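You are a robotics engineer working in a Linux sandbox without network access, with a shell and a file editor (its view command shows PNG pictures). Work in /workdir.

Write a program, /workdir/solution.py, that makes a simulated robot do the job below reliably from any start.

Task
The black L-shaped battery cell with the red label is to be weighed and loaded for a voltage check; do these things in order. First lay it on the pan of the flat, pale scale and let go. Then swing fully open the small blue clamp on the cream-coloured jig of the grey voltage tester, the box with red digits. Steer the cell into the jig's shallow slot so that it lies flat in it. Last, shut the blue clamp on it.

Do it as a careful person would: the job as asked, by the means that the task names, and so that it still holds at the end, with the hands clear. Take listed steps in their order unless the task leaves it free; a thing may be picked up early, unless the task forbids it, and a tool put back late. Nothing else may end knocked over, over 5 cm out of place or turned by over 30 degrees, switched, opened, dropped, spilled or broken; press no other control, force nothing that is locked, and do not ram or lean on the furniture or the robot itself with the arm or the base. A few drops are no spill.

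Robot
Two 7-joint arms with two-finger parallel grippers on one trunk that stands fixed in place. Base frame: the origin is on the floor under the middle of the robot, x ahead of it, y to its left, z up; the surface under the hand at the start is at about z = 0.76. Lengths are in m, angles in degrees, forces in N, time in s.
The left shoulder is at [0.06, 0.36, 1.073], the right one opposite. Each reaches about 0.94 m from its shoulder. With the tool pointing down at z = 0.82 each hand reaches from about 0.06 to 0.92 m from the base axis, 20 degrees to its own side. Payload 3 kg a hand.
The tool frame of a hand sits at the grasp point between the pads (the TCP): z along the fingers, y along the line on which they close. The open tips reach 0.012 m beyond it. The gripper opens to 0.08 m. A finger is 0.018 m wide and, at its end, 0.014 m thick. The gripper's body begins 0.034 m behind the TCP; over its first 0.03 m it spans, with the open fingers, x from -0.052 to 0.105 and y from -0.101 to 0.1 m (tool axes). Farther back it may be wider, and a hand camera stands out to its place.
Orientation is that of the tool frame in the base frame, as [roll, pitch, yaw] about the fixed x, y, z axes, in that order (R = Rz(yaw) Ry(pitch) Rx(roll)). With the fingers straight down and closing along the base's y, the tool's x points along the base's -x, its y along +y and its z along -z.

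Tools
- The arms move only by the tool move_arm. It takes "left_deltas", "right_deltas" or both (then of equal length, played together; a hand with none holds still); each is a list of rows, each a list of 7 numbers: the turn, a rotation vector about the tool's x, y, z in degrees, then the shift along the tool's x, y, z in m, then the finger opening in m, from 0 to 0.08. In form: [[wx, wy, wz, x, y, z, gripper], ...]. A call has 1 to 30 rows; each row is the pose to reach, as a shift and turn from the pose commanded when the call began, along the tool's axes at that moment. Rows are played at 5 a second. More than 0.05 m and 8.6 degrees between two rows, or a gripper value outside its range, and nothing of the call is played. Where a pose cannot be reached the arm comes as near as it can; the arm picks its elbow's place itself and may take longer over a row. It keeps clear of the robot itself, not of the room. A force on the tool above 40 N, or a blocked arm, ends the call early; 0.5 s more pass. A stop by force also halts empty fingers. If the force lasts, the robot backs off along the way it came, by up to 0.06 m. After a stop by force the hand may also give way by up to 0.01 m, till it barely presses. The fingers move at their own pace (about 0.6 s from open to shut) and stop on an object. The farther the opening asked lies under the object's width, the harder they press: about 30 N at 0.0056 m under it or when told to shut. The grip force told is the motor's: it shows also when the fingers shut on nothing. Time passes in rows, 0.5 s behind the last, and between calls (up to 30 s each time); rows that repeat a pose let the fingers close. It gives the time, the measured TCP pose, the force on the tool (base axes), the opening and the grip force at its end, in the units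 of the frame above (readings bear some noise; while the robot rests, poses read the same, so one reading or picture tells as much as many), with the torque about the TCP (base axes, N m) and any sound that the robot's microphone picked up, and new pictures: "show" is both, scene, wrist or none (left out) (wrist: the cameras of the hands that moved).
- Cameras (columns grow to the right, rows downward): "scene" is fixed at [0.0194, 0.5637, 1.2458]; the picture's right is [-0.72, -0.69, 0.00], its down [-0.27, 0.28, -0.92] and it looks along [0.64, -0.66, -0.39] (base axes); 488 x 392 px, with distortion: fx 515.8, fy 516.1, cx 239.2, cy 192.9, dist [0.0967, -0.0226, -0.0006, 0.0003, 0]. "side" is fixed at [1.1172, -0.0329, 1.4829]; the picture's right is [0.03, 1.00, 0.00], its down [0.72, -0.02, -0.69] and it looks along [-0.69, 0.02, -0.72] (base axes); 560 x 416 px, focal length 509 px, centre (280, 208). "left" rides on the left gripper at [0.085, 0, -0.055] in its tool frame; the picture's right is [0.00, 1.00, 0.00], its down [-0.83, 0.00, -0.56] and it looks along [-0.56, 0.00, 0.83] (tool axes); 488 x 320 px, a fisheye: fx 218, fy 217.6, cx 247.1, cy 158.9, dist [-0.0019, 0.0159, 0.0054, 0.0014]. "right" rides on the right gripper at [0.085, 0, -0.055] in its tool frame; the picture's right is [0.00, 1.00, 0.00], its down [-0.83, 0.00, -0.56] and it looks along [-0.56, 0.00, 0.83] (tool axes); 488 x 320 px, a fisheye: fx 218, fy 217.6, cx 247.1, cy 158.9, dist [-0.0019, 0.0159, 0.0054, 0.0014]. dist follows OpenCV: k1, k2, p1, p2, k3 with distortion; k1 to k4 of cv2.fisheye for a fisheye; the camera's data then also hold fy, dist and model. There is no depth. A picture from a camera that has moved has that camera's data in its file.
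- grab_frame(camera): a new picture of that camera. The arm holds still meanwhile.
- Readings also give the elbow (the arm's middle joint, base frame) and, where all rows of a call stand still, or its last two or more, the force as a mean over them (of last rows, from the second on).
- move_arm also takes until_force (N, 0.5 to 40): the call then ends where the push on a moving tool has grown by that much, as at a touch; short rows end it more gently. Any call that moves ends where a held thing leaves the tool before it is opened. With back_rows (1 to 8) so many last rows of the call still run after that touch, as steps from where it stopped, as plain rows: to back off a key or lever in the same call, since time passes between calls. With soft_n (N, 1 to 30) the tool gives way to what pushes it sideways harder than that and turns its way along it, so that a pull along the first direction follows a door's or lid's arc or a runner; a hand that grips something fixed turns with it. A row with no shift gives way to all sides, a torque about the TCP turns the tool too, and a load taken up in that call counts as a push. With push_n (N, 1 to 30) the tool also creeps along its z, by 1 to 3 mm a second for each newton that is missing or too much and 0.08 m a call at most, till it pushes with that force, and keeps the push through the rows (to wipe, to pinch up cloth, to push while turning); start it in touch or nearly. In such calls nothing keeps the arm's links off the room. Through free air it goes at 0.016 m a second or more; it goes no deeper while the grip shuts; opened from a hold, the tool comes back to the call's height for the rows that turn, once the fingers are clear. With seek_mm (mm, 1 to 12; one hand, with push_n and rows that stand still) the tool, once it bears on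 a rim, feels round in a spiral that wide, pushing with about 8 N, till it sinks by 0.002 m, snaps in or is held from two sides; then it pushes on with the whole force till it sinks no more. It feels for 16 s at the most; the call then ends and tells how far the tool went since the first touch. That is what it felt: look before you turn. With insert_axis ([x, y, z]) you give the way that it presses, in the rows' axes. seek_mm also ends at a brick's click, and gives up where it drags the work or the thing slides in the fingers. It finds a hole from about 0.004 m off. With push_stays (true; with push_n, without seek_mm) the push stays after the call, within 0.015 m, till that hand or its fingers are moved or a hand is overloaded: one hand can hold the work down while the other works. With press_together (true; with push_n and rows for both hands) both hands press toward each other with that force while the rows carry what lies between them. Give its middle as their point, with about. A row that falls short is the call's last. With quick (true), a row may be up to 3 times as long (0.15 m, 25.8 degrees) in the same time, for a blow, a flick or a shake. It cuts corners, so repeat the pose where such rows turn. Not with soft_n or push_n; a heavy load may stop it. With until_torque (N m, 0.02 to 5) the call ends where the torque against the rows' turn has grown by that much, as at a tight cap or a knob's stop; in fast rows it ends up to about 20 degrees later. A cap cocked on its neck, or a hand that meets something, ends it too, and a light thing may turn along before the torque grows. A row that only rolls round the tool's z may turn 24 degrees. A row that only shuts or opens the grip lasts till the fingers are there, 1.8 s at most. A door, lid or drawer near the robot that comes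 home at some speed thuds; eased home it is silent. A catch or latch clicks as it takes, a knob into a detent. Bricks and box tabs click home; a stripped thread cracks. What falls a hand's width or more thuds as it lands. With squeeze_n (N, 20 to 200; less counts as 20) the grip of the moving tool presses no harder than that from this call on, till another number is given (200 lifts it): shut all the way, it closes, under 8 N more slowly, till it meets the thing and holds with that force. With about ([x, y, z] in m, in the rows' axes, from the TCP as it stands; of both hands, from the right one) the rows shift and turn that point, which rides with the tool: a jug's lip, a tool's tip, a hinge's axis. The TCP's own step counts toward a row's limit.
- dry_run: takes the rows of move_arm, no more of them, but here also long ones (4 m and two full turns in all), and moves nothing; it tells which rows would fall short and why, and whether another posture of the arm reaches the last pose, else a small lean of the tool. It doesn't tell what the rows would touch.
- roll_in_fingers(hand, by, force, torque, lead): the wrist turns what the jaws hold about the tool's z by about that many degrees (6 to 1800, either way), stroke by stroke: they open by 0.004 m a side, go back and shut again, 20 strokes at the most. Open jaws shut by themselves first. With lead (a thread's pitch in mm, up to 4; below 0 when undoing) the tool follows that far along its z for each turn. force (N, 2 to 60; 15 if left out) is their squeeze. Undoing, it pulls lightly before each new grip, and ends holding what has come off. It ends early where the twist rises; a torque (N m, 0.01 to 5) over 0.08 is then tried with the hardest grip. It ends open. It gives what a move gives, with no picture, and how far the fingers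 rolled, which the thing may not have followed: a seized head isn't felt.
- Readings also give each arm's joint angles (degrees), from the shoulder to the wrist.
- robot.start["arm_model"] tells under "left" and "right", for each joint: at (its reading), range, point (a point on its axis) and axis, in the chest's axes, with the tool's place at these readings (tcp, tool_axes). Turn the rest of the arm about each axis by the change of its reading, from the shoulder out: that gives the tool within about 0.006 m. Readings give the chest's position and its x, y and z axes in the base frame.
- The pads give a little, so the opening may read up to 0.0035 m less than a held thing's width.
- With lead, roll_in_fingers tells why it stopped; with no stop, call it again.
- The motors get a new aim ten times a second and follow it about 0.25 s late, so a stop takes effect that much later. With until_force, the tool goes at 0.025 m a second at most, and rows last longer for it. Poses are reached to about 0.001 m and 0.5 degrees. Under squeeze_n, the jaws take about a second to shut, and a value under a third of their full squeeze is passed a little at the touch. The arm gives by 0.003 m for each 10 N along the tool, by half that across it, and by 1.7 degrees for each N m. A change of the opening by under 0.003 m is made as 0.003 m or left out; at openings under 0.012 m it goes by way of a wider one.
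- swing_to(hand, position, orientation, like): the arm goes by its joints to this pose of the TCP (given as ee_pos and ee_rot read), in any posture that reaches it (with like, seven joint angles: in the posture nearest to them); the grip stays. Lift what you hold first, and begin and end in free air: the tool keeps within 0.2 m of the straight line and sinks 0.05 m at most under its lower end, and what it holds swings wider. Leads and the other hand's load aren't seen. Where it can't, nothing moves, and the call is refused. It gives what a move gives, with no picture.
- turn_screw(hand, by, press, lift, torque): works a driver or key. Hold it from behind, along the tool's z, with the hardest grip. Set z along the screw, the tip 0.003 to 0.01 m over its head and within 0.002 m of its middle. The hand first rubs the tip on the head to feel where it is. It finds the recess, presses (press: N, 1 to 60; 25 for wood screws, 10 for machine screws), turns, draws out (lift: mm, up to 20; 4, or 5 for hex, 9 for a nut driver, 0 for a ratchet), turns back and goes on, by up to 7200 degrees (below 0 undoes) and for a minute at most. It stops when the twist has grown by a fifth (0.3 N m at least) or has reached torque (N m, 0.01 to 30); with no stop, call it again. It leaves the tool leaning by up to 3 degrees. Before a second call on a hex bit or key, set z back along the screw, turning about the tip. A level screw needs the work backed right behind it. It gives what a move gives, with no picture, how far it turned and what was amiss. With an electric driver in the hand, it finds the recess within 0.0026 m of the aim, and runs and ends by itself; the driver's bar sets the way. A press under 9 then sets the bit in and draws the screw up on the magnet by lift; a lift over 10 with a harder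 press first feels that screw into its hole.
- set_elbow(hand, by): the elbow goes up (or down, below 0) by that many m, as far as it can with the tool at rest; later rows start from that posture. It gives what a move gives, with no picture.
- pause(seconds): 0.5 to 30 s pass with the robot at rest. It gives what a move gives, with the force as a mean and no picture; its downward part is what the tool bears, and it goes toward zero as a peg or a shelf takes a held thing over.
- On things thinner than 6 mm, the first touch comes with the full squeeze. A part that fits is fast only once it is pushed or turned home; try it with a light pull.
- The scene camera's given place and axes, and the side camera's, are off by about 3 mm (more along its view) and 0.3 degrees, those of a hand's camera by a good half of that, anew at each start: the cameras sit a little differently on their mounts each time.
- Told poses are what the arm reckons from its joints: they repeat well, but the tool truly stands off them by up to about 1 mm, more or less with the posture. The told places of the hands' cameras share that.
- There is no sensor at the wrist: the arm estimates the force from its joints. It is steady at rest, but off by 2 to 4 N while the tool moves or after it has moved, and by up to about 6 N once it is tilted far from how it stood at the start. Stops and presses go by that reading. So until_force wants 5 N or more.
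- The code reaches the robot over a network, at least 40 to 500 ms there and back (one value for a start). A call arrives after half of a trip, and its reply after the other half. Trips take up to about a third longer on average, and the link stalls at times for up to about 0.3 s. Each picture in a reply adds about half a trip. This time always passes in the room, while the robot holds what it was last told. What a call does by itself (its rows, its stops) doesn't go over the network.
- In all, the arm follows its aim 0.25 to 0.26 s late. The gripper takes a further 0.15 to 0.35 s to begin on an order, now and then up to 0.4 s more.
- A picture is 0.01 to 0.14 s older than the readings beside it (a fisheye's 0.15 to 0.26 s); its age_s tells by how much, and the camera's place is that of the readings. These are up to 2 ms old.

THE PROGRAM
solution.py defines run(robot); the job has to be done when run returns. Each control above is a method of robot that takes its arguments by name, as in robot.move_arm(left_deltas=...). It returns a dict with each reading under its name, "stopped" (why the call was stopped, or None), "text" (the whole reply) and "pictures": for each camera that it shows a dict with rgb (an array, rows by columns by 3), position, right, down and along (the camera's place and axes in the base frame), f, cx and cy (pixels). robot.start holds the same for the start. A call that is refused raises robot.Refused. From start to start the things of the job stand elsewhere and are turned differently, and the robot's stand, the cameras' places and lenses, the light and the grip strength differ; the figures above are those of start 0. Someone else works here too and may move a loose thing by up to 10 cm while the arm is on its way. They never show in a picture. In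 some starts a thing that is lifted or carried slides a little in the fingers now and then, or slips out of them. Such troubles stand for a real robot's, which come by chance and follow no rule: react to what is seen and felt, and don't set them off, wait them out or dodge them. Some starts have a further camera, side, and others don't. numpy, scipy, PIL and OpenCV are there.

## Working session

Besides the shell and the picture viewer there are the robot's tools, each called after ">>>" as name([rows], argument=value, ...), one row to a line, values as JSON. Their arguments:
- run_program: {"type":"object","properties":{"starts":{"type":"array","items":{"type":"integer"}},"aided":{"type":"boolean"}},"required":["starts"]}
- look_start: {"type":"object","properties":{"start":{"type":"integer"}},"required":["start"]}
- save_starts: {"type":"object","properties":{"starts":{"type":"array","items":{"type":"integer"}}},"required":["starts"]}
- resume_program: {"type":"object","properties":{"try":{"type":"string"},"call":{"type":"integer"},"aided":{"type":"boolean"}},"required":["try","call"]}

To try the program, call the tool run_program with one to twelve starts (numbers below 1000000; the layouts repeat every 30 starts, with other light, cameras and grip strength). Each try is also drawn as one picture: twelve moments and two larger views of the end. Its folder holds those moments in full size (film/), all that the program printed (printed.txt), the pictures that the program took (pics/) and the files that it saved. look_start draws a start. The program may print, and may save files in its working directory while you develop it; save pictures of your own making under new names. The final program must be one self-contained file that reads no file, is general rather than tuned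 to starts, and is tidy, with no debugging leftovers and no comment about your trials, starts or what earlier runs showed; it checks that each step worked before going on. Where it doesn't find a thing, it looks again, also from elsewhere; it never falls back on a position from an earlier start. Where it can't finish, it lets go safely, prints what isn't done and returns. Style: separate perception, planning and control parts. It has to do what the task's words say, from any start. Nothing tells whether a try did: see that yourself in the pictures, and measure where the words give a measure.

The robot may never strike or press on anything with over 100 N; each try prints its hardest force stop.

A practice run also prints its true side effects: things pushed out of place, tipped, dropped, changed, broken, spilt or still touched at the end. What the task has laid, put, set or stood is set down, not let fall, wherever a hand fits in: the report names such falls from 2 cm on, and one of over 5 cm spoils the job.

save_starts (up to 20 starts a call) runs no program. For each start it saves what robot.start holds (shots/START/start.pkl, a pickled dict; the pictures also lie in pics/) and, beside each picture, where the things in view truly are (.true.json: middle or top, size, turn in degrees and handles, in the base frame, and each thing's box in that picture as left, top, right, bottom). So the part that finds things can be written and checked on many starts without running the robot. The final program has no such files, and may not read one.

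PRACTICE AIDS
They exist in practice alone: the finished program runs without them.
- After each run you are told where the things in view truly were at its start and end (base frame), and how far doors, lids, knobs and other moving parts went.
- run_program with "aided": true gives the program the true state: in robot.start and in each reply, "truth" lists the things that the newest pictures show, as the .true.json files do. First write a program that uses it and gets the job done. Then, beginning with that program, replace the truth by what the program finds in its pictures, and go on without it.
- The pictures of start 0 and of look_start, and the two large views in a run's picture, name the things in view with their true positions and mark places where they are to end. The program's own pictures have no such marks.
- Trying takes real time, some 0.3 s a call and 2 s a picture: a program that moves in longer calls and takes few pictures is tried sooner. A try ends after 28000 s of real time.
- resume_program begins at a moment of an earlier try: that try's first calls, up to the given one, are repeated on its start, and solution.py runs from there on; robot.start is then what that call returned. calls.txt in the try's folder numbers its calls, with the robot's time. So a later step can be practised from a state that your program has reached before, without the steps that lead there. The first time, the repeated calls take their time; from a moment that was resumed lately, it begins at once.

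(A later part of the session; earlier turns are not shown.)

>>> run_program(starts=[58,60,61,62,64,66,67,68,69,70,71,72])

```text
start 58: the program ran to its end; ended at 227 s after 118 calls; force stops 0; side effects: none; picture: runs/024_start58/film.png
truly, at the start (base frame, m): red-flagged battery cell middle [0.455, -0.138, 0.762], turned 35.0 degrees; small steel-top scale pan top [0.718, 0.175, 0.778], turned -90.0 degrees; blue tester clamp middle [0.698, -0.211, 0.796], turned to -0.0 degrees (shut 0.0, open 62.0); tester jig top [0.65, -0.18, 0.778], turned -90.0 degrees; battery cell middle [0.524, -0.573, 0.862], turned -89.0 degrees; cell tabs middle [0.562, -0.603, 0.863], turned to 17.4 degrees (shut 0.0, open 20.0); cell tabs middle [0.463, -0.605, 0.863], turned to 17.4 degrees (shut 0.0, open 20.0); battery cell middle [0.425, -0.575, 0.862], turned -88.0 degrees; gauge zero key middle [0.619, 0.0, 0.921], slid to -0.0 (shut 0.0, open 0.002); cell tray middle [0.426, -0.637, 0.861], turned -89.0 degrees; cell tray middle [0.426, -0.637, 0.852], turned -89.0 degrees; cell tabs middle [0.364, -0.607, 0.863], turned to 17.4 degrees (shut 0.0, open 20.0); cell tray middle [0.426, -0.637, 0.842], turned -89.0 degrees; cell tray middle [0.426, -0.637, 0.833], turned -89.0 degrees; cell tray middle [0.426, -0.637, 0.823], turned -89.0 degrees; battery cell middle [0.326, -0.578, 0.862], turned -89.0 degrees
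truly, at the end (base frame, m): red-flagged battery cell middle [0.65, -0.18, 0.78], turned -90.0 degrees; small steel-top scale pan top [0.718, 0.175, 0.778], turned -90.0 degrees; blue tester clamp middle [0.698, -0.211, 0.796], turned to 0.8 degrees (shut 0.0, open 62.0); tester jig top [0.65, -0.18, 0.778], turned -90.0 degrees; cell tabs middle [0.364, -0.607, 0.863], turned to 17.4 degrees (shut 0.0, open 20.0); battery cell middle [0.326, -0.578, 0.862], turned -89.0 degrees; battery cell middle [0.425, -0.575, 0.862], turned -88.0 degrees; cell tray middle [0.426, -0.637, 0.861], turned -89.0 degrees; battery cell middle [0.329, -0.701, 0.862], turned -89.0 degrees; cell tray middle [0.426, -0.637, 0.852], turned -89.0 degrees; cell tabs middle [0.463, -0.605, 0.863], turned to 17.4 degrees (shut 0.0, open 20.0); cell tabs middle [0.367, -0.731, 0.863], turned to 12.7 degrees (shut 0.0, open 20.0); cell tray middle [0.426, -0.637, 0.842], turned -89.0 degrees; cell tray middle [0.426, -0.637, 0.833], turned -89.0 degrees; cell tray middle [0.426, -0.637, 0.823], turned -89.0 degrees; battery cell middle [0.524, -0.573, 0.862], turned -89.0 degrees
truly, parts that move: blue tester clamp turns from 0 (shut) to 62 (open) degrees: -0 at the start, -0 to 62 on the way, 0.8 at the end; cell tabs turns from 0 (shut) to 20 (open) degrees: 17.4 at the start, 17.4 to 17.4 on the way, 17.4 at the end; cell tabs turns from 0 (shut) to 20 (open) degrees: 17.4 at the start, 17.4 to 17.4 on the way, 17.4 at the end; gauge zero key slides from 0 (shut) to 2 (open) mm: -0 at the start, -0 to -0 on the way, -0 at the end; cell tabs turns from 0 (shut) to 20 (open) degrees: 17.4 at the start, 17.4 to 17.4 on the way, 17.4 at the end; cell tabs turns from 0 (shut) to 20 (open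) degrees: -0 at the start, -0.5 to 17.4 on the way, 17.4 at the end; orange gauge lifter slides from 0 (shut) to 20 (open) mm: -0 at the start, -0 to -0 on the way, -0 at the end; tester power switch turns from -22 (shut) to 22 (open) degrees: 22 at the start, 22 to 22 on the way, 22 at the end
Done: find the cell, the scale and the jig
Done: lay the cell on the scale
Done: open the clamp
Done: lay the cell in the slot
Done: shut the clamp on the cell

start 60: the program ran to its end; ended at 213 s after 108 calls; force stops 0; side effects: none; picture: runs/024_start60/film.png
truly, at the start (base frame, m): red-flagged battery cell middle [0.5, -0.006, 0.762], turned -119.0 degrees; small steel-top scale pan top [0.718, 0.225, 0.778], turned -90.0 degrees; blue tester clamp middle [0.698, -0.161, 0.796], turned to -0.0 degrees (shut 0.0, open 62.0); tester jig top [0.65, -0.13, 0.778], turned -90.0 degrees; gauge zero key middle [0.62, 0.05, 0.921], slid to -0.0 (shut 0.0, open 0.002); orange gauge lifter middle [0.638, 0.075, 0.828], slid to -0.0 (shut 0.0, open 0.02); small steel-top scale tare button middle [0.614, 0.17, 0.779], slid to -0.0 (shut 0.0, open 0.002); thickness gauge middle [0.675, 0.05, 0.855], turned -90.0 degrees; small steel-top scale middle [0.7, 0.225, 0.769], turned -90.0 degrees; cell tabs middle [0.518, -0.051, 0.762], turned to -0.0 degrees (shut 0.0, open 20.0); battery cell middle [0.524, -0.523, 0.862], turned -89.0 degrees; battery cell middle [0.425, -0.525, 0.862], turned -88.0 degrees; cell tabs middle [0.463, -0.555, 0.863], turned to 17.4 degrees (shut 0.0, open 20.0); cell tabs middle [0.562, -0.553, 0.863], turned to 17.4 degrees (shut 0.0, open 20.0); battery cell middle [0.326, -0.528, 0.862], turned -89.0 degrees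; tester power switch middle [0.737, -0.078, 0.801], turned to 22.0 degrees (shut -22.0, open 22.0)
truly, at the end (base frame, m): red-flagged battery cell middle [0.65, -0.13, 0.78], turned -90.0 degrees; small steel-top scale pan top [0.718, 0.225, 0.778], turned -90.0 degrees; blue tester clamp middle [0.698, -0.161, 0.796], turned to 0.8 degrees (shut 0.0, open 62.0); tester jig top [0.65, -0.13, 0.778], turned -90.0 degrees; battery cell middle [0.329, -0.651, 0.862], turned -89.0 degrees; cell tabs middle [0.364, -0.557, 0.863], turned to 17.4 degrees (shut 0.0, open 20.0); cell tabs middle [0.367, -0.681, 0.863], turned to 12.7 degrees (shut 0.0, open 20.0); cell tray middle [0.426, -0.587, 0.861], turned -89.0 degrees; battery cell middle [0.326, -0.528, 0.862], turned -89.0 degrees; cell tray middle [0.426, -0.587, 0.852], turned -89.0 degrees; battery cell middle [0.425, -0.525, 0.862], turned -88.0 degrees; cell tabs middle [0.463, -0.555, 0.863], turned to 17.4 degrees (shut 0.0, open 20.0); cell tray middle [0.426, -0.587, 0.842], turned -89.0 degrees; cell tray middle [0.426, -0.587, 0.833], turned -89.0 degrees; cell tray middle [0.426, -0.587, 0.823], turned -89.0 degrees; battery cell middle [0.527, -0.647, 0.862], turned -89.0 degrees
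truly, parts that move: blue tester clamp turns from 0 (shut) to 62 (open) degrees: -0 at the start, -0 to 62 on the way, 0.8 at the end; gauge zero key slides from 0 (shut) to 2 (open) mm: -0 at the start, -0 to -0 on the way, -0 at the end; orange gauge lifter slides from 0 (shut) to 20 (open) mm: -0 at the start, -0 to -0 on the way, -0 at the end; small steel-top scale tare button slides from 0 (shut) to 2 (open) mm: -0 at the start, -0 to -0 on the way, -0 at the end; cell tabs turns from 0 (shut) to 20 (open) degrees: -0 at the start, -0 to -0 on the way, -0 at the end; cell tabs turns from 0 (shut) to 20 (open) degrees: 17.4 at the start, 17.4 to 17.4 on the way, 17.4 at the end; cell tabs turns from 0 (shut) to 20 (open) degrees: 17.4 at the start, 17.4 to 17.4 on the way, 17.4 at the end; tester power switch turns from -22 (shut) to 22 (open) degrees: 22 at the start, 22 to 22 on the way, 22 at the end
Done: find the cell, the scale and the jig
Done: lay the cell on the scale
Done: open the clamp
Done: lay the cell in the slot
Done: shut the clamp on the cell

start 61: the program ran to its end; ended at 241 s after 122 calls; force stops 0; side effects: none; picture: runs/024_start61/film.png
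truly, at the start (base frame, m): red-flagged battery cell middle [0.415, 0.045, 0.762], turned -76.0 degrees; small steel-top scale pan top [0.718, 0.275, 0.778], turned -90.0 degrees; blue tester clamp middle [0.698, -0.111, 0.796], turned to -0.0 degrees (shut 0.0, open 62.0); tester jig top [0.65, -0.08, 0.778], turned -90.0 degrees; gauge zero key middle [0.62, 0.1, 0.921], slid to -0.0 (shut 0.0, open 0.002); orange gauge lifter middle [0.638, 0.125, 0.828], slid to -0.0 (shut 0.0, open 0.02); battery cell middle [0.524, -0.473, 0.862], turned -89.0 degrees; cell tabs middle [0.562, -0.503, 0.863], turned to 17.4 degrees (shut 0.0, open 20.0); small steel-top scale tare button middle [0.614, 0.22, 0.779], slid to -0.0 (shut 0.0, open 0.002); red air valve middle [0.944, -0.13, 0.953], turned to 0.0 degrees (shut 0.0, open 90.0); tester power switch middle [0.737, -0.028, 0.801], turned to 22.0 degrees (shut -22.0, open 22.0); thickness gauge middle [0.675, 0.1, 0.855], turned -90.0 degrees; battery cell middle [0.666, -0.465, 0.767], turned -88.0 degrees; cell tabs middle [0.463, -0.505, 0.863], turned to 17.4 degrees (shut 0.0, open 20.0); small steel-top scale middle [0.7, 0.275, 0.769], turned -90.0 degrees; battery cell middle [0.425, -0.475, 0.862], turned -88.0 degrees
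truly, at the end (base frame, m): red-flagged battery cell middle [0.65, -0.08, 0.78], turned -90.0 degrees; small steel-top scale pan top [0.718, 0.275, 0.778], turned -90.0 degrees; blue tester clamp middle [0.698, -0.111, 0.796], turned to 0.8 degrees (shut 0.0, open 62.0); tester jig top [0.65, -0.08, 0.778], turned -90.0 degrees; cell tabs middle [0.367, -0.631, 0.863], turned to 12.7 degrees (shut 0.0, open 20.0); battery cell middle [0.329, -0.601, 0.862], turned -89.0 degrees; cell tabs middle [0.364, -0.507, 0.863], turned to 17.4 degrees (shut 0.0, open 20.0); cell tray middle [0.426, -0.537, 0.861], turned -89.0 degrees; cell tray middle [0.426, -0.537, 0.852], turned -89.0 degrees; battery cell middle [0.326, -0.478, 0.862], turned -89.0 degrees; cell tray middle [0.426, -0.537, 0.842], turned -89.0 degrees; battery cell middle [0.425, -0.475, 0.862], turned -88.0 degrees; cell tabs middle [0.463, -0.505, 0.863], turned to 17.4 degrees (shut 0.0, open 20.0); battery cell middle [0.527, -0.597, 0.862], turned -89.0 degrees; cell tray middle [0.426, -0.537, 0.833], turned -89.0 degrees; cell tray middle [0.426, -0.537, 0.823], turned -89.0 degrees
truly, parts that move: blue tester clamp turns from 0 (shut) to 62 (open) degrees: -0 at the start, -0 to 62 on the way, 0.8 at the end; gauge zero key slides from 0 (shut) to 2 (open) mm: -0 at the start, -0 to -0 on the way, -0 at the end; orange gauge lifter slides from 0 (shut) to 20 (open) mm: -0 at the start, -0 to -0 on the way, -0 at the end; cell tabs turns from 0 (shut) to 20 (open) degrees: 17.4 at the start, 17.4 to 17.4 on the way, 17.4 at the end; small steel-top scale tare button slides from 0 (shut) to 2 (open) mm: -0 at the start, -0 to -0 on the way, -0 at the end; red air valve turns from 0 (shut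) to 90 (open) degrees: 0 at the start, 0 to 0 on the way, 0 at the end; tester power switch turns from -22 (shut) to 22 (open) degrees: 22 at the start, 22 to 22 on the way, 22 at the end; cell tabs turns from 0 (shut) to 20 (open) degrees: 17.4 at the start, 17.4 to 17.4 on the way, 17.4 at the end
Done: find the cell, the scale and the jig
Done: lay the cell on the scale
Done: open the clamp
Done: lay the cell in the slot
Done: shut the clamp on the cell

start 62: the program ran to its end; ended at 228 s after 122 calls; force stops 0; side effects: none; picture: runs/024_start62/film.png
truly, at the start (base frame, m): red-flagged battery cell middle [0.426, -0.111, 0.762], turned -61.0 degrees; small steel-top scale pan top [0.768, 0.275, 0.778], turned -90.0 degrees; blue tester clamp middle [0.748, -0.111, 0.796], turned to -0.0 degrees (shut 0.0, open 62.0); tester jig top [0.7, -0.08, 0.778], turned -90.0 degrees; battery cell middle [0.574, -0.473, 0.862], turned -89.0 degrees; battery cell middle [0.475, -0.475, 0.862], turned -88.0 degrees; cell tabs middle [0.513, -0.505, 0.863], turned to 17.4 degrees (shut 0.0, open 20.0); cell tabs middle [0.612, -0.503, 0.863], turned to 17.4 degrees (shut 0.0, open 20.0); gauge zero key middle [0.67, 0.1, 0.921], slid to -0.0 (shut 0.0, open 0.002); cell tray middle [0.476, -0.537, 0.861], turned -89.0 degrees; cell tray middle [0.476, -0.537, 0.852], turned -89.0 degrees; cell tabs middle [0.414, -0.507, 0.863], turned to 17.4 degrees (shut 0.0, open 20.0); cell tray middle [0.476, -0.537, 0.842], turned -89.0 degrees; cell tray middle [0.476, -0.537, 0.833], turned -89.0 degrees; battery cell middle [0.376, -0.478, 0.862], turned -89.0 degrees; cell tray middle [0.476, -0.537, 0.823], turned -89.0 degrees
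truly, at the end (base frame, m): red-flagged battery cell middle [0.7, -0.08, 0.78], turned -90.0 degrees; small steel-top scale pan top [0.768, 0.275, 0.778], turned -90.0 degrees; blue tester clamp middle [0.748, -0.111, 0.796], turned to 0.8 degrees (shut 0.0, open 62.0); tester jig top [0.7, -0.08, 0.778], turned -90.0 degrees; battery cell middle [0.379, -0.601, 0.862], turned -89.0 degrees; cell tabs middle [0.417, -0.631, 0.863], turned to 12.7 degrees (shut 0.0, open 20.0); cell tabs middle [0.414, -0.507, 0.863], turned to 17.4 degrees (shut 0.0, open 20.0); battery cell middle [0.376, -0.478, 0.862], turned -89.0 degrees; cell tray middle [0.476, -0.537, 0.861], turned -89.0 degrees; cell tray middle [0.476, -0.537, 0.852], turned -89.0 degrees; battery cell middle [0.475, -0.475, 0.862], turned -88.0 degrees; cell tray middle [0.476, -0.537, 0.842], turned -89.0 degrees; cell tabs middle [0.513, -0.505, 0.863], turned to 17.4 degrees (shut 0.0, open 20.0); cell tray middle [0.476, -0.537, 0.833], turned -89.0 degrees; battery cell middle [0.477, -0.803, 0.877], turned -91.0 degrees; cell tray middle [0.476, -0.537, 0.823], turned -89.0 degrees
truly, parts that move: blue tester clamp turns from 0 (shut) to 62 (open) degrees: -0 at the start, -0 to 62 on the way, 0.8 at the end; cell tabs turns from 0 (shut) to 20 (open) degrees: 17.4 at the start, 17.4 to 17.4 on the way, 17.4 at the end; cell tabs turns from 0 (shut) to 20 (open) degrees: 17.4 at the start, 17.4 to 17.4 on the way, 17.4 at the end; gauge zero key slides from 0 (shut) to 2 (open) mm: -0 at the start, -0 to -0 on the way, -0 at the end; cell tabs turns from 0 (shut) to 20 (open) degrees: 17.4 at the start, 17.4 to 17.4 on the way, 17.4 at the end; cell tabs turns from 0 (shut) to 20 (open) degrees: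 -0 at the start, -0 to -0 on the way, -0 at the end; cell tabs turns from 0 (shut) to 20 (open) degrees: 12.7 at the start, 12.7 to 12.7 on the way, 12.7 at the end; cell tabs turns from 0 (shut) to 20 (open) degrees: -1.1 at the start, -1.1 to -1.1 on the way, -1.1 at the end
Done: find the cell, the scale and the jig
Done: lay the cell on the scale
Done: open the clamp
Done: lay the cell in the slot
Done: shut the clamp on the cell

start 64: the program ran to its end; ended at 253 s after 125 calls; force stops 0; side effects: none; picture: runs/024_start64/film.png
truly, at the start (base frame, m): red-flagged battery cell middle [0.481, -0.105, 0.762], turned 99.0 degrees; small steel-top scale pan top [0.718, 0.175, 0.778], turned -90.0 degrees; blue tester clamp middle [0.698, -0.211, 0.796], turned to -0.0 degrees (shut 0.0, open 62.0); tester jig top [0.65, -0.18, 0.778], turned -90.0 degrees; gauge zero key middle [0.619, 0.0, 0.921], slid to -0.0 (shut 0.0, open 0.002); small steel-top scale tare button middle [0.614, 0.12, 0.779], slid to -0.0 (shut 0.0, open 0.002); orange gauge lifter middle [0.638, 0.025, 0.828], slid to -0.0 (shut 0.0, open 0.02); small steel-top scale middle [0.7, 0.175, 0.769], turned -90.0 degrees; thickness gauge middle [0.675, 0.0, 0.855], turned -90.0 degrees; cell tabs middle [0.439, -0.08, 0.762], turned to -0.0 degrees (shut 0.0, open 20.0); battery cell middle [0.425, -0.575, 0.862], turned -88.0 degrees; battery cell middle [0.524, -0.573, 0.862], turned -89.0 degrees; cell tabs middle [0.463, -0.605, 0.863], turned to 17.4 degrees (shut 0.0, open 20.0); battery cell middle [0.326, -0.578, 0.862], turned -89.0 degrees; cell tabs middle [0.364, -0.607, 0.863], turned to 17.4 degrees (shut 0.0, open 20.0); cell tabs middle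 [0.562, -0.603, 0.863], turned to 17.4 degrees (shut 0.0, open 20.0)
truly, at the end (base frame, m): red-flagged battery cell middle [0.651, -0.179, 0.78], turned -90.0 degrees; small steel-top scale pan top [0.718, 0.175, 0.778], turned -90.0 degrees; blue tester clamp middle [0.698, -0.211, 0.796], turned to 0.8 degrees (shut 0.0, open 62.0); tester jig top [0.65, -0.18, 0.778], turned -90.0 degrees; cell tabs middle [0.364, -0.607, 0.863], turned to 17.4 degrees (shut 0.0, open 20.0); battery cell middle [0.326, -0.578, 0.862], turned -89.0 degrees; battery cell middle [0.425, -0.575, 0.862], turned -88.0 degrees; cell tray middle [0.426, -0.637, 0.861], turned -89.0 degrees; battery cell middle [0.329, -0.701, 0.862], turned -89.0 degrees; cell tray middle [0.426, -0.637, 0.852], turned -89.0 degrees; cell tabs middle [0.463, -0.605, 0.863], turned to 17.4 degrees (shut 0.0, open 20.0); cell tabs middle [0.367, -0.731, 0.863], turned to 12.7 degrees (shut 0.0, open 20.0); cell tray middle [0.426, -0.637, 0.842], turned -89.0 degrees; cell tray middle [0.426, -0.637, 0.833], turned -89.0 degrees; cell tray middle [0.426, -0.637, 0.823], turned -89.0 degrees; battery cell middle [0.524, -0.573, 0.862], turned -89.0 degrees
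truly, parts that move: blue tester clamp turns from 0 (shut) to 62 (open) degrees: -0 at the start, -0 to 62 on the way, 0.8 at the end; gauge zero key slides from 0 (shut) to 2 (open) mm: -0 at the start, -0 to -0 on the way, -0 at the end; small steel-top scale tare button slides from 0 (shut) to 2 (open) mm: -0 at the start, -0 to -0 on the way, -0 at the end; orange gauge lifter slides from 0 (shut) to 20 (open) mm: -0 at the start, -0 to -0 on the way, -0 at the end; cell tabs turns from 0 (shut) to 20 (open) degrees: -0 at the start, -0 to -0 on the way, -0 at the end; cell tabs turns from 0 (shut) to 20 (open) degrees: 17.4 at the start, 17.4 to 17.4 on the way, 17.4 at the end; cell tabs turns from 0 (shut) to 20 (open) degrees: 17.4 at the start, 17.4 to 17.4 on the way, 17.4 at the end; cell tabs turns from 0 (shut) to 20 (open) degrees: 17.4 at the start, 17.4 to 17.4 on the way, 17.4 at the end
Done: find the cell, the scale and the jig
Done: lay the cell on the scale
Done: open the clamp
Done: lay the cell in the slot
Done: shut the clamp on the cell

start 66: the program ran to its end; ended at 315 s after 167 calls; force stops 0; side effects: none; picture: runs/024_start66/film.png
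truly, at the start (base frame, m): red-flagged battery cell middle [0.379, -0.028, 0.762], turned -61.0 degrees; small steel-top scale pan top [0.718, 0.275, 0.778], turned -90.0 degrees; blue tester clamp middle [0.698, -0.111, 0.796], turned to -0.0 degrees (shut 0.0, open 62.0); tester jig top [0.65, -0.08, 0.778], turned -90.0 degrees; gauge zero key middle [0.619, 0.1, 0.921], slid to -0.0 (shut 0.0, open 0.002); orange gauge lifter middle [0.638, 0.125, 0.828], slid to -0.0 (shut 0.0, open 0.02); battery cell middle [0.524, -0.473, 0.862], turned -89.0 degrees; thickness gauge middle [0.675, 0.1, 0.855], turned -90.0 degrees; cell tabs middle [0.562, -0.503, 0.863], turned to 17.4 degrees (shut 0.0, open 20.0); small steel-top scale tare button middle [0.614, 0.22, 0.779], slid to -0.0 (shut 0.0, open 0.002); cell tabs middle [0.463, -0.505, 0.863], turned to 17.4 degrees (shut 0.0, open 20.0); battery cell middle [0.425, -0.475, 0.862], turned -88.0 degrees; small steel-top scale middle [0.7, 0.275, 0.769], turned -90.0 degrees; cell tray middle [0.426, -0.537, 0.861], turned -89.0 degrees; cell tray middle [0.426, -0.537, 0.852], turned -89.0 degrees; cell tabs middle [0.364, -0.507, 0.863], turned to 17.4 degrees (shut 0.0, open 20.0)
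truly, at the end (base frame, m): red-flagged battery cell middle [0.65, -0.08, 0.78], turned -89.0 degrees; small steel-top scale pan top [0.718, 0.275, 0.778], turned -90.0 degrees; blue tester clamp middle [0.698, -0.111, 0.796], turned to 0.8 degrees (shut 0.0, open 62.0); tester jig top [0.65, -0.08, 0.778], turned -90.0 degrees; cell tabs middle [0.368, -0.631, 0.863], turned to 12.7 degrees (shut 0.0, open 20.0); battery cell middle [0.33, -0.601, 0.862], turned -89.0 degrees; cell tabs middle [0.364, -0.507, 0.863], turned to 17.4 degrees (shut 0.0, open 20.0); cell tray middle [0.426, -0.537, 0.861], turned -89.0 degrees; cell tray middle [0.426, -0.537, 0.852], turned -89.0 degrees; battery cell middle [0.327, -0.477, 0.862], turned -88.0 degrees; cell tray middle [0.426, -0.537, 0.842], turned -89.0 degrees; battery cell middle [0.425, -0.475, 0.862], turned -88.0 degrees; cell tabs middle [0.463, -0.505, 0.863], turned to 17.4 degrees (shut 0.0, open 20.0); battery cell middle [0.527, -0.597, 0.862], turned -89.0 degrees; cell tray middle [0.426, -0.537, 0.833], turned -89.0 degrees; cell tray middle [0.426, -0.537, 0.823], turned -89.0 degrees
truly, parts that move: blue tester clamp turns from 0 (shut) to 62 (open) degrees: -0 at the start, -0 to 62 on the way, 0.8 at the end; gauge zero key slides from 0 (shut) to 2 (open) mm: -0 at the start, -0 to -0 on the way, -0 at the end; orange gauge lifter slides from 0 (shut) to 20 (open) mm: -0 at the start, -0 to -0 on the way, -0 at the end; cell tabs turns from 0 (shut) to 20 (open) degrees: 17.4 at the start, 17.4 to 17.4 on the way, 17.4 at the end; small steel-top scale tare button slides from 0 (shut) to 2 (open) mm: -0 at the start, -0 to -0 on the way, -0 at the end; cell tabs turns from 0 (shut) to 20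 (open) degrees: 17.4 at the start, 17.4 to 17.4 on the way, 17.4 at the end; cell tabs turns from 0 (shut) to 20 (open) degrees: 17.4 at the start, 17.4 to 17.4 on the way, 17.4 at the end; cell tabs turns from 0 (shut) to 20 (open) degrees: -0 at the start, -0 to -0 on the way, -0 at the end
Done: find the cell, the scale and the jig
Done: lay the cell on the scale
Done: open the clamp
Done: lay the cell in the slot
Done: shut the clamp on the cell

start 67: the program ran to its end; ended at 206 s after 111 calls; force stops 0; side effects: none; picture: runs/024_start67/film.png
truly, at the start (base frame, m): red-flagged battery cell middle [0.411, 0.039, 0.762], turned 57.0 degrees; small steel-top scale pan top [0.768, 0.275, 0.778], turned -90.0 degrees; blue tester clamp middle [0.748, -0.111, 0.796], turned to -0.0 degrees (shut 0.0, open 62.0); tester jig top [0.7, -0.08, 0.778], turned -90.0 degrees; gauge zero key middle [0.67, 0.1, 0.921], slid to -0.0 (shut 0.0, open 0.002); orange gauge lifter middle [0.688, 0.125, 0.828], slid to -0.0 (shut 0.0, open 0.02); small steel-top scale tare button middle [0.664, 0.22, 0.779], slid to -0.0 (shut 0.0, open 0.002); thickness gauge middle [0.725, 0.1, 0.855], turned -90.0 degrees; battery cell middle [0.574, -0.473, 0.862], turned -89.0 degrees; cell tabs middle [0.612, -0.503, 0.863], turned to 17.4 degrees (shut 0.0, open 20.0); battery cell middle [0.475, -0.475, 0.862], turned -88.0 degrees; cell tabs middle [0.513, -0.505, 0.863], turned to 17.4 degrees (shut 0.0, open 20.0); small steel-top scale middle [0.75, 0.275, 0.769], turned -90.0 degrees; cell tabs middle [0.396, 0.085, 0.762], turned to -0.0 degrees (shut 0.0, open 20.0); cell tray middle [0.476, -0.537, 0.861], turned -89.0 degrees; tester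 power switch middle [0.787, -0.028, 0.801], turned to 22.0 degrees (shut -22.0, open 22.0)
truly, at the end (base frame, m): red-flagged battery cell middle [0.7, -0.08, 0.78], turned -90.0 degrees; small steel-top scale pan top [0.768, 0.275, 0.778], turned -90.0 degrees; blue tester clamp middle [0.748, -0.111, 0.796], turned to 0.8 degrees (shut 0.0, open 62.0); tester jig top [0.7, -0.08, 0.778], turned -90.0 degrees; battery cell middle [0.379, -0.601, 0.862], turned -89.0 degrees; cell tabs middle [0.417, -0.631, 0.863], turned to 12.7 degrees (shut 0.0, open 20.0); cell tabs middle [0.414, -0.507, 0.863], turned to 17.4 degrees (shut 0.0, open 20.0); battery cell middle [0.376, -0.478, 0.862], turned -89.0 degrees; cell tray middle [0.476, -0.537, 0.861], turned -89.0 degrees; cell tray middle [0.476, -0.537, 0.852], turned -89.0 degrees; battery cell middle [0.475, -0.475, 0.862], turned -88.0 degrees; cell tray middle [0.476, -0.537, 0.842], turned -89.0 degrees; cell tabs middle [0.513, -0.505, 0.863], turned to 17.4 degrees (shut 0.0, open 20.0); cell tray middle [0.476, -0.537, 0.833], turned -89.0 degrees; battery cell middle [0.477, -0.803, 0.877], turned -91.0 degrees; cell tray middle [0.476, -0.537, 0.823], turned -89.0 degrees
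truly, parts that move: blue tester clamp turns from 0 (shut) to 62 (open) degrees: -0 at the start, -0 to 62 on the way, 0.8 at the end; gauge zero key slides from 0 (shut) to 2 (open) mm: -0 at the start, -0 to -0 on the way, -0 at the end; orange gauge lifter slides from 0 (shut) to 20 (open) mm: -0 at the start, -0 to -0 on the way, -0 at the end; small steel-top scale tare button slides from 0 (shut) to 2 (open) mm: -0 at the start, -0 to -0 on the way, -0 at the end; cell tabs turns from 0 (shut) to 20 (open) degrees: 17.4 at the start, 17.4 to 17.4 on the way, 17.4 at the end; cell tabs turns from 0 (shut) to 20 (open) degrees: 17.4 at the start, 17.4 to 17.4 on the way, 17.4 at the end; cell tabs turns from 0 (shut) to 20 (open) degrees: -0 at the start, -0 to -0 on the way, -0 at the end; tester power switch turns from -22 (shut) to 22 (open) degrees: 22 at the start, 22 to 22 on the way, 22 at the end
Done: find the cell, the scale and the jig
Done: lay the cell on the scale
Done: open the clamp
Done: lay the cell in the slot
Done: shut the clamp on the cell

start 68: the program ran to its end; ended at 252 s after 131 calls; force stops 0; side effects: none; picture: runs/024_start68/film.png
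truly, at the start (base frame, m): red-flagged battery cell middle [0.416, -0.191, 0.762], turned -80.0 degrees; small steel-top scale pan top [0.718, 0.175, 0.778], turned -90.0 degrees; blue tester clamp middle [0.698, -0.211, 0.796], turned to -0.0 degrees (shut 0.0, open 62.0); tester jig top [0.65, -0.18, 0.778], turned -90.0 degrees; gauge zero key middle [0.619, 0.0, 0.921], slid to -0.0 (shut 0.0, open 0.002); orange gauge lifter middle [0.638, 0.025, 0.828], slid to -0.0 (shut 0.0, open 0.02); battery cell middle [0.524, -0.573, 0.862], turned -89.0 degrees; battery cell middle [0.425, -0.575, 0.862], turned -88.0 degrees; cell tabs middle [0.463, -0.605, 0.863], turned to 17.4 degrees (shut 0.0, open 20.0); small steel-top scale tare button middle [0.614, 0.12, 0.779], slid to -0.0 (shut 0.0, open 0.002); cell tabs middle [0.562, -0.603, 0.863], turned to 17.4 degrees (shut 0.0, open 20.0); thickness gauge middle [0.675, 0.0, 0.855], turned -90.0 degrees; cell tabs middle [0.364, -0.607, 0.863], turned to 17.4 degrees (shut 0.0, open 20.0); cell tray middle [0.426, -0.637, 0.861], turned -89.0 degrees; battery cell middle [0.327, -0.577, 0.862], turned -88.0 degrees; cell tray middle [0.426, -0.637, 0.852], turned -89.0 degrees
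truly, at the end (base frame, m): red-flagged battery cell middle [0.651, -0.18, 0.78], turned -90.0 degrees; small steel-top scale pan top [0.718, 0.175, 0.778], turned -90.0 degrees; blue tester clamp middle [0.698, -0.211, 0.796], turned to 0.8 degrees (shut 0.0, open 62.0); tester jig top [0.65, -0.18, 0.778], turned -90.0 degrees; cell tabs middle [0.364, -0.607, 0.863], turned to 17.4 degrees (shut 0.0, open 20.0); battery cell middle [0.327, -0.577, 0.862], turned -88.0 degrees; battery cell middle [0.425, -0.575, 0.862], turned -88.0 degrees; cell tray middle [0.426, -0.637, 0.861], turned -89.0 degrees; battery cell middle [0.33, -0.701, 0.862], turned -89.0 degrees; cell tray middle [0.426, -0.637, 0.852], turned -89.0 degrees; cell tabs middle [0.463, -0.605, 0.863], turned to 17.4 degrees (shut 0.0, open 20.0); cell tabs middle [0.368, -0.731, 0.863], turned to 12.7 degrees (shut 0.0, open 20.0); cell tray middle [0.426, -0.637, 0.842], turned -89.0 degrees; cell tray middle [0.426, -0.637, 0.833], turned -89.0 degrees; cell tray middle [0.426, -0.637, 0.823], turned -89.0 degrees; battery cell middle [0.524, -0.573, 0.862], turned -89.0 degrees
truly, parts that move: blue tester clamp turns from 0 (shut) to 62 (open) degrees: -0 at the start, -0 to 62 on the way, 0.8 at the end; gauge zero key slides from 0 (shut) to 2 (open) mm: -0 at the start, -0 to -0 on the way, -0 at the end; orange gauge lifter slides from 0 (shut) to 20 (open) mm: -0 at the start, -0 to -0 on the way, -0 at the end; cell tabs turns from 0 (shut) to 20 (open) degrees: 17.4 at the start, 17.4 to 17.4 on the way, 17.4 at the end; small steel-top scale tare button slides from 0 (shut) to 2 (open) mm: -0 at the start, -0 to -0 on the way, -0 at the end; cell tabs turns from 0 (shut) to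 20 (open) degrees: 17.4 at the start, 17.4 to 17.4 on the way, 17.4 at the end; cell tabs turns from 0 (shut) to 20 (open) degrees: 17.4 at the start, 17.4 to 17.4 on the way, 17.4 at the end; cell tabs turns from 0 (shut) to 20 (open) degrees: -0 at the start, -1.3 to 1.2 on the way, -0.1 at the end
Done: find the cell, the scale and the jig
Done: lay the cell on the scale
Done: open the clamp
Done: lay the cell in the slot
Done: shut the clamp on the cell

start 69: the program ran to its end; ended at 281 s after 157 calls; force stops 0; side effects: none; picture: runs/024_start69/film.png
truly, at the start (base frame, m): red-flagged battery cell middle [0.516, -0.132, 0.762], turned -169.0 degrees; small steel-top scale pan top [0.718, 0.225, 0.778], turned -90.0 degrees; blue tester clamp middle [0.698, -0.161, 0.796], turned to -0.0 degrees (shut 0.0, open 62.0); tester jig top [0.65, -0.13, 0.778], turned -90.0 degrees; gauge zero key middle [0.619, 0.05, 0.921], slid to -0.0 (shut 0.0, open 0.002); orange gauge lifter middle [0.638, 0.075, 0.828], slid to -0.0 (shut 0.0, open 0.02); small steel-top scale tare button middle [0.614, 0.17, 0.779], slid to -0.0 (shut 0.0, open 0.002); battery cell middle [0.524, -0.523, 0.862], turned -89.0 degrees; thickness gauge middle [0.675, 0.05, 0.855], turned -90.0 degrees; cell tabs middle [0.562, -0.553, 0.863], turned to 17.4 degrees (shut 0.0, open 20.0); battery cell middle [0.425, -0.525, 0.862], turned -88.0 degrees; cell tabs middle [0.463, -0.555, 0.863], turned to 17.4 degrees (shut 0.0, open 20.0); cell tabs middle [0.493, -0.174, 0.762], turned to -0.0 degrees (shut 0.0, open 20.0); small steel-top scale middle [0.7, 0.225, 0.769], turned -90.0 degrees; cell tray middle [0.426, -0.587, 0.861], turned -89.0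 degrees; cell tray middle [0.426, -0.587, 0.852], turned -89.0 degrees
truly, at the end (base frame, m): red-flagged battery cell middle [0.651, -0.13, 0.78], turned -90.0 degrees; small steel-top scale pan top [0.718, 0.225, 0.778], turned -90.0 degrees; blue tester clamp middle [0.698, -0.161, 0.796], turned to 0.8 degrees (shut 0.0, open 62.0); tester jig top [0.65, -0.13, 0.778], turned -90.0 degrees; battery cell middle [0.33, -0.651, 0.862], turned -89.0 degrees; cell tabs middle [0.364, -0.557, 0.863], turned to 17.4 degrees (shut 0.0, open 20.0); cell tabs middle [0.368, -0.681, 0.863], turned to 12.7 degrees (shut 0.0, open 20.0); cell tray middle [0.426, -0.587, 0.861], turned -89.0 degrees; battery cell middle [0.327, -0.527, 0.862], turned -88.0 degrees; cell tray middle [0.426, -0.587, 0.852], turned -89.0 degrees; battery cell middle [0.425, -0.525, 0.862], turned -88.0 degrees; cell tabs middle [0.463, -0.555, 0.863], turned to 17.4 degrees (shut 0.0, open 20.0); cell tray middle [0.426, -0.587, 0.842], turned -89.0 degrees; cell tray middle [0.426, -0.587, 0.833], turned -89.0 degrees; cell tray middle [0.426, -0.587, 0.823], turned -89.0 degrees; battery cell middle [0.527, -0.647, 0.862], turned -89.0 degrees
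truly, parts that move: blue tester clamp turns from 0 (shut) to 62 (open) degrees: -0 at the start, -0 to 62 on the way, 0.8 at the end; gauge zero key slides from 0 (shut) to 2 (open) mm: -0 at the start, -0 to -0 on the way, -0 at the end; orange gauge lifter slides from 0 (shut) to 20 (open) mm: -0 at the start, -0 to -0 on the way, -0 at the end; small steel-top scale tare button slides from 0 (shut) to 2 (open) mm: -0 at the start, -0 to -0 on the way, -0 at the end; cell tabs turns from 0 (shut) to 20 (open) degrees: 17.4 at the start, 17.4 to 17.4 on the way, 17.4 at the end; cell tabs turns from 0 (shut) to 20 (open) degrees: 17.4 at the start, 17.4 to 17.4 on the way, 17.4 at the end; cell tabs turns from 0 (shut) to 20 (open) degrees: -0 at the start, -0 to -0 on the way, -0 at the end; cell tabs turns from 0 (shut) to 20 (open) degrees: 17.4 at the start, 17.4 to 17.4 on the way, 17.4 at the end
Done: find the cell, the scale and the jig
Done: lay the cell on the scale
Done: open the clamp
Done: lay the cell in the slot
Done: shut the clamp on the cell

start 70: the program ran to its end; ended at 277 s after 134 calls; force stops 0; side effects: none; picture: runs/024_start70/film.png
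truly, at the start (base frame, m): red-flagged battery cell middle [0.409, -0.094, 0.762], turned -7.0 degrees; small steel-top scale pan top [0.718, 0.275, 0.778], turned -90.0 degrees; blue tester clamp middle [0.698, -0.111, 0.796], turned to -0.0 degrees (shut 0.0, open 62.0); tester jig top [0.65, -0.08, 0.778], turned -90.0 degrees; gauge zero key middle [0.62, 0.1, 0.921], slid to -0.0 (shut 0.0, open 0.002); orange gauge lifter middle [0.638, 0.125, 0.828], slid to -0.0 (shut 0.0, open 0.02); small steel-top scale tare button middle [0.614, 0.22, 0.779], slid to -0.0 (shut 0.0, open 0.002); thickness gauge middle [0.675, 0.1, 0.855], turned -90.0 degrees; small steel-top scale middle [0.7, 0.275, 0.769], turned -90.0 degrees; battery cell middle [0.524, -0.473, 0.862], turned -89.0 degrees; cell tabs middle [0.562, -0.503, 0.863], turned to 17.4 degrees (shut 0.0, open 20.0); battery cell middle [0.425, -0.475, 0.862], turned -88.0 degrees; cell tabs middle [0.463, -0.505, 0.863], turned to 17.4 degrees (shut 0.0, open 20.0); cell tabs middle [0.444, -0.061, 0.762], turned to -0.0 degrees (shut 0.0, open 20.0); cell tray middle [0.426, -0.537, 0.861], turned -89.0 degrees; cell tabs middle [0.364, -0.507, 0.863], turned to 17.4 degrees (shut 0.0, open 20.0)
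truly, at the end (base frame, m): red-flagged battery cell middle [0.65, -0.08, 0.78], turned -90.0 degrees; small steel-top scale pan top [0.718, 0.275, 0.778], turned -90.0 degrees; blue tester clamp middle [0.698, -0.111, 0.796], turned to 0.8 degrees (shut 0.0, open 62.0); tester jig top [0.65, -0.08, 0.778], turned -90.0 degrees; cell tabs middle [0.367, -0.631, 0.863], turned to 12.7 degrees (shut 0.0, open 20.0); battery cell middle [0.329, -0.601, 0.862], turned -89.0 degrees; cell tabs middle [0.364, -0.507, 0.863], turned to 17.4 degrees (shut 0.0, open 20.0); cell tray middle [0.426, -0.537, 0.861], turned -89.0 degrees; cell tray middle [0.426, -0.537, 0.852], turned -89.0 degrees; battery cell middle [0.326, -0.478, 0.862], turned -89.0 degrees; cell tray middle [0.426, -0.537, 0.842], turned -89.0 degrees; battery cell middle [0.425, -0.475, 0.862], turned -88.0 degrees; cell tabs middle [0.463, -0.505, 0.863], turned to 17.4 degrees (shut 0.0, open 20.0); battery cell middle [0.527, -0.597, 0.862], turned -89.0 degrees; cell tray middle [0.426, -0.537, 0.833], turned -89.0 degrees; cell tray middle [0.426, -0.537, 0.823], turned -89.0 degrees
truly, parts that move: blue tester clamp turns from 0 (shut) to 62 (open) degrees: -0 at the start, -0 to 62 on the way, 0.8 at the end; gauge zero key slides from 0 (shut) to 2 (open) mm: -0 at the start, -0 to -0 on the way, -0 at the end; orange gauge lifter slides from 0 (shut) to 20 (open) mm: -0 at the start, -0 to -0 on the way, -0 at the end; small steel-top scale tare button slides from 0 (shut) to 2 (open) mm: -0 at the start, -0 to -0 on the way, -0 at the end; cell tabs turns from 0 (shut) to 20 (open) degrees: 17.4 at the start, 17.4 to 17.4 on the way, 17.4 at the end; cell tabs turns from 0 (shut) to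 20 (open) degrees: 17.4 at the start, 17.4 to 17.4 on the way, 17.4 at the end; cell tabs turns from 0 (shut) to 20 (open) degrees: -0 at the start, -0 to -0 on the way, -0 at the end; cell tabs turns from 0 (shut) to 20 (open) degrees: 17.4 at the start, 17.4 to 17.4 on the way, 17.4 at the end
Done: find the cell, the scale and the jig
Done: lay the cell on the scale
Done: open the clamp
Done: lay the cell in the slot
Done: shut the clamp on the cell

start 71: the program ran to its end; ended at 311 s after 144 calls; force stops 0; side effects: none; picture: runs/024_start71/film.png
truly, at the start (base frame, m): red-flagged battery cell middle [0.435, 0.275, 0.762], turned 69.0 degrees; small steel-top scale pan top [0.718, 0.225, 0.778], turned -90.0 degrees; blue tester clamp middle [0.698, -0.161, 0.796], turned to -0.0 degrees (shut 0.0, open 62.0); tester jig top [0.65, -0.13, 0.778], turned -90.0 degrees; gauge zero key middle [0.62, 0.05, 0.921], slid to -0.0 (shut 0.0, open 0.002); small steel-top scale tare button middle [0.614, 0.17, 0.779], slid to -0.0 (shut 0.0, open 0.002); small steel-top scale middle [0.7, 0.225, 0.769], turned -90.0 degrees; orange gauge lifter middle [0.638, 0.075, 0.828], slid to -0.0 (shut 0.0, open 0.02); battery cell middle [0.524, -0.523, 0.862], turned -89.0 degrees; cell tabs middle [0.562, -0.553, 0.863], turned to 17.4 degrees (shut 0.0, open 20.0); thickness gauge middle [0.675, 0.05, 0.855], turned -90.0 degrees; cell tabs middle [0.411, 0.317, 0.762], turned to -0.0 degrees (shut 0.0, open 20.0); cell tabs middle [0.463, -0.555, 0.863], turned to 17.4 degrees (shut 0.0, open 20.0); battery cell middle [0.425, -0.525, 0.862], turned -88.0 degrees; battery cell middle [0.666, -0.515, 0.767], turned -88.0 degrees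; cell tray middle [0.755, 0.475, 0.766], turned -90.0 degrees
truly, at the end (base frame, m): red-flagged battery cell middle [0.65, -0.13, 0.78], turned -90.0 degrees; small steel-top scale pan top [0.718, 0.225, 0.778], turned -90.0 degrees; blue tester clamp middle [0.698, -0.161, 0.796], turned to 0.8 degrees (shut 0.0, open 62.0); tester jig top [0.65, -0.13, 0.778], turned -90.0 degrees; battery cell middle [0.329, -0.651, 0.862], turned -89.0 degrees; cell tabs middle [0.364, -0.557, 0.863], turned to 17.4 degrees (shut 0.0, open 20.0); cell tabs middle [0.367, -0.681, 0.863], turned to 12.7 degrees (shut 0.0, open 20.0); cell tray middle [0.426, -0.587, 0.861], turned -89.0 degrees; battery cell middle [0.326, -0.528, 0.862], turned -89.0 degrees; cell tray middle [0.426, -0.587, 0.852], turned -89.0 degrees; battery cell middle [0.425, -0.525, 0.862], turned -88.0 degrees; cell tabs middle [0.463, -0.555, 0.863], turned to 17.4 degrees (shut 0.0, open 20.0); cell tray middle [0.426, -0.587, 0.842], turned -89.0 degrees; cell tray middle [0.426, -0.587, 0.833], turned -89.0 degrees; cell tray middle [0.426, -0.587, 0.823], turned -89.0 degrees; battery cell middle [0.527, -0.647, 0.862], turned -89.0 degrees
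truly, parts that move: blue tester clamp turns from 0 (shut) to 62 (open) degrees: -0 at the start, -0 to 62 on the way, 0.8 at the end; gauge zero key slides from 0 (shut) to 2 (open) mm: -0 at the start, -0 to -0 on the way, -0 at the end; small steel-top scale tare button slides from 0 (shut) to 2 (open) mm: -0 at the start, -0 to -0 on the way, -0 at the end; orange gauge lifter slides from 0 (shut) to 20 (open) mm: -0 at the start, -0 to -0 on the way, -0 at the end; cell tabs turns from 0 (shut) to 20 (open) degrees: 17.4 at the start, 17.4 to 17.4 on the way, 17.4 at the end; cell tabs turns from 0 (shut) to 20 (open) degrees: -0 at the start, -0 to -0 on the way, -0 at the end; cell tabs turns from 0 (shut) to 20 (open) degrees: 17.4 at the start, 17.4 to 17.4 on the way, 17.4 at the end; tester power switch turns from -22 (shut) to 22 (open) degrees: 22 at the start, 22 to 22 on the way, 22 at the end
Done: find the cell, the scale and the jig
Done: lay the cell on the scale
Done: open the clamp
Done: lay the cell in the slot
Done: shut the clamp on the cell

start 72: the program ran to its end; ended at 201 s after 107 calls; force stops 0; side effects: none; picture: runs/024_start72/film.png
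truly, at the start (base frame, m): red-flagged battery cell middle [0.379, 0.162, 0.762], turned 54.0 degrees; small steel-top scale pan top [0.718, 0.225, 0.778], turned -90.0 degrees; blue tester clamp middle [0.698, -0.161, 0.796], turned to -0.0 degrees (shut 0.0, open 62.0); tester jig top [0.65, -0.13, 0.778], turned -90.0 degrees; gauge zero key middle [0.62, 0.05, 0.921], slid to -0.0 (shut 0.0, open 0.002); small steel-top scale tare button middle [0.614, 0.17, 0.779], slid to -0.0 (shut 0.0, open 0.002); orange gauge lifter middle [0.638, 0.075, 0.828], slid to -0.0 (shut 0.0, open 0.02); small steel-top scale middle [0.7, 0.225, 0.769], turned -90.0 degrees; thickness gauge middle [0.675, 0.05, 0.855], turned -90.0 degrees; battery cell middle [0.524, -0.523, 0.862], turned -89.0 degrees; cell tabs middle [0.366, 0.209, 0.762], turned to -0.0 degrees (shut 0.0, open 20.0); cell tabs middle [0.562, -0.553, 0.863], turned to 17.4 degrees (shut 0.0, open 20.0); battery cell middle [0.425, -0.525, 0.862], turned -88.0 degrees; cell tabs middle [0.463, -0.555, 0.863], turned to 17.4 degrees (shut 0.0, open 20.0); cell tray middle [0.755, 0.475, 0.766], turned -90.0 degrees; cell tray middle [0.426, -0.587, 0.861], turned -89.0 degrees
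truly, at the end (base frame, m): red-flagged battery cell middle [0.649, -0.13, 0.78], turned -89.0 degrees; small steel-top scale pan top [0.718, 0.225, 0.778], turned -90.0 degrees; blue tester clamp middle [0.698, -0.161, 0.796], turned to 0.8 degrees (shut 0.0, open 62.0); tester jig top [0.65, -0.13, 0.778], turned -90.0 degrees; battery cell middle [0.329, -0.651, 0.862], turned -89.0 degrees; cell tabs middle [0.364, -0.557, 0.863], turned to 17.4 degrees (shut 0.0, open 20.0); cell tabs middle [0.367, -0.681, 0.863], turned to 12.7 degrees (shut 0.0, open 20.0); cell tray middle [0.426, -0.587, 0.861], turned -89.0 degrees; battery cell middle [0.326, -0.528, 0.862], turned -89.0 degrees; cell tray middle [0.426, -0.587, 0.852], turned -89.0 degrees; battery cell middle [0.425, -0.525, 0.862], turned -88.0 degrees; cell tabs middle [0.463, -0.555, 0.863], turned to 17.4 degrees (shut 0.0, open 20.0); cell tray middle [0.426, -0.587, 0.842], turned -89.0 degrees; cell tray middle [0.426, -0.587, 0.833], turned -89.0 degrees; cell tray middle [0.426, -0.587, 0.823], turned -89.0 degrees; battery cell middle [0.527, -0.647, 0.862], turned -89.0 degrees
truly, parts that move: blue tester clamp turns from 0 (shut) to 62 (open) degrees: -0 at the start, -0 to 62 on the way, 0.8 at the end; gauge zero key slides from 0 (shut) to 2 (open) mm: -0 at the start, -0 to -0 on the way, -0 at the end; small steel-top scale tare button slides from 0 (shut) to 2 (open) mm: -0 at the start, -0 to -0 on the way, -0 at the end; orange gauge lifter slides from 0 (shut) to 20 (open) mm: -0 at the start, -0 to -0 on the way, -0 at the end; cell tabs turns from 0 (shut) to 20 (open) degrees: -0 at the start, -0.1 to -0 on the way, -0.1 at the end; cell tabs turns from 0 (shut) to 20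 (open) degrees: 17.4 at the start, 17.4 to 17.4 on the way, 17.4 at the end; cell tabs turns from 0 (shut) to 20 (open) degrees: 17.4 at the start, 17.4 to 17.4 on the way, 17.4 at the end; cell tabs turns from 0 (shut) to 20 (open) degrees: 17.4 at the start, 17.4 to 17.4 on the way, 17.4 at the end
Done: find the cell, the scale and the jig
Done: lay the cell on the scale
Done: open the clamp
Done: lay the cell in the slot
Done: shut the clamp on the cell
```

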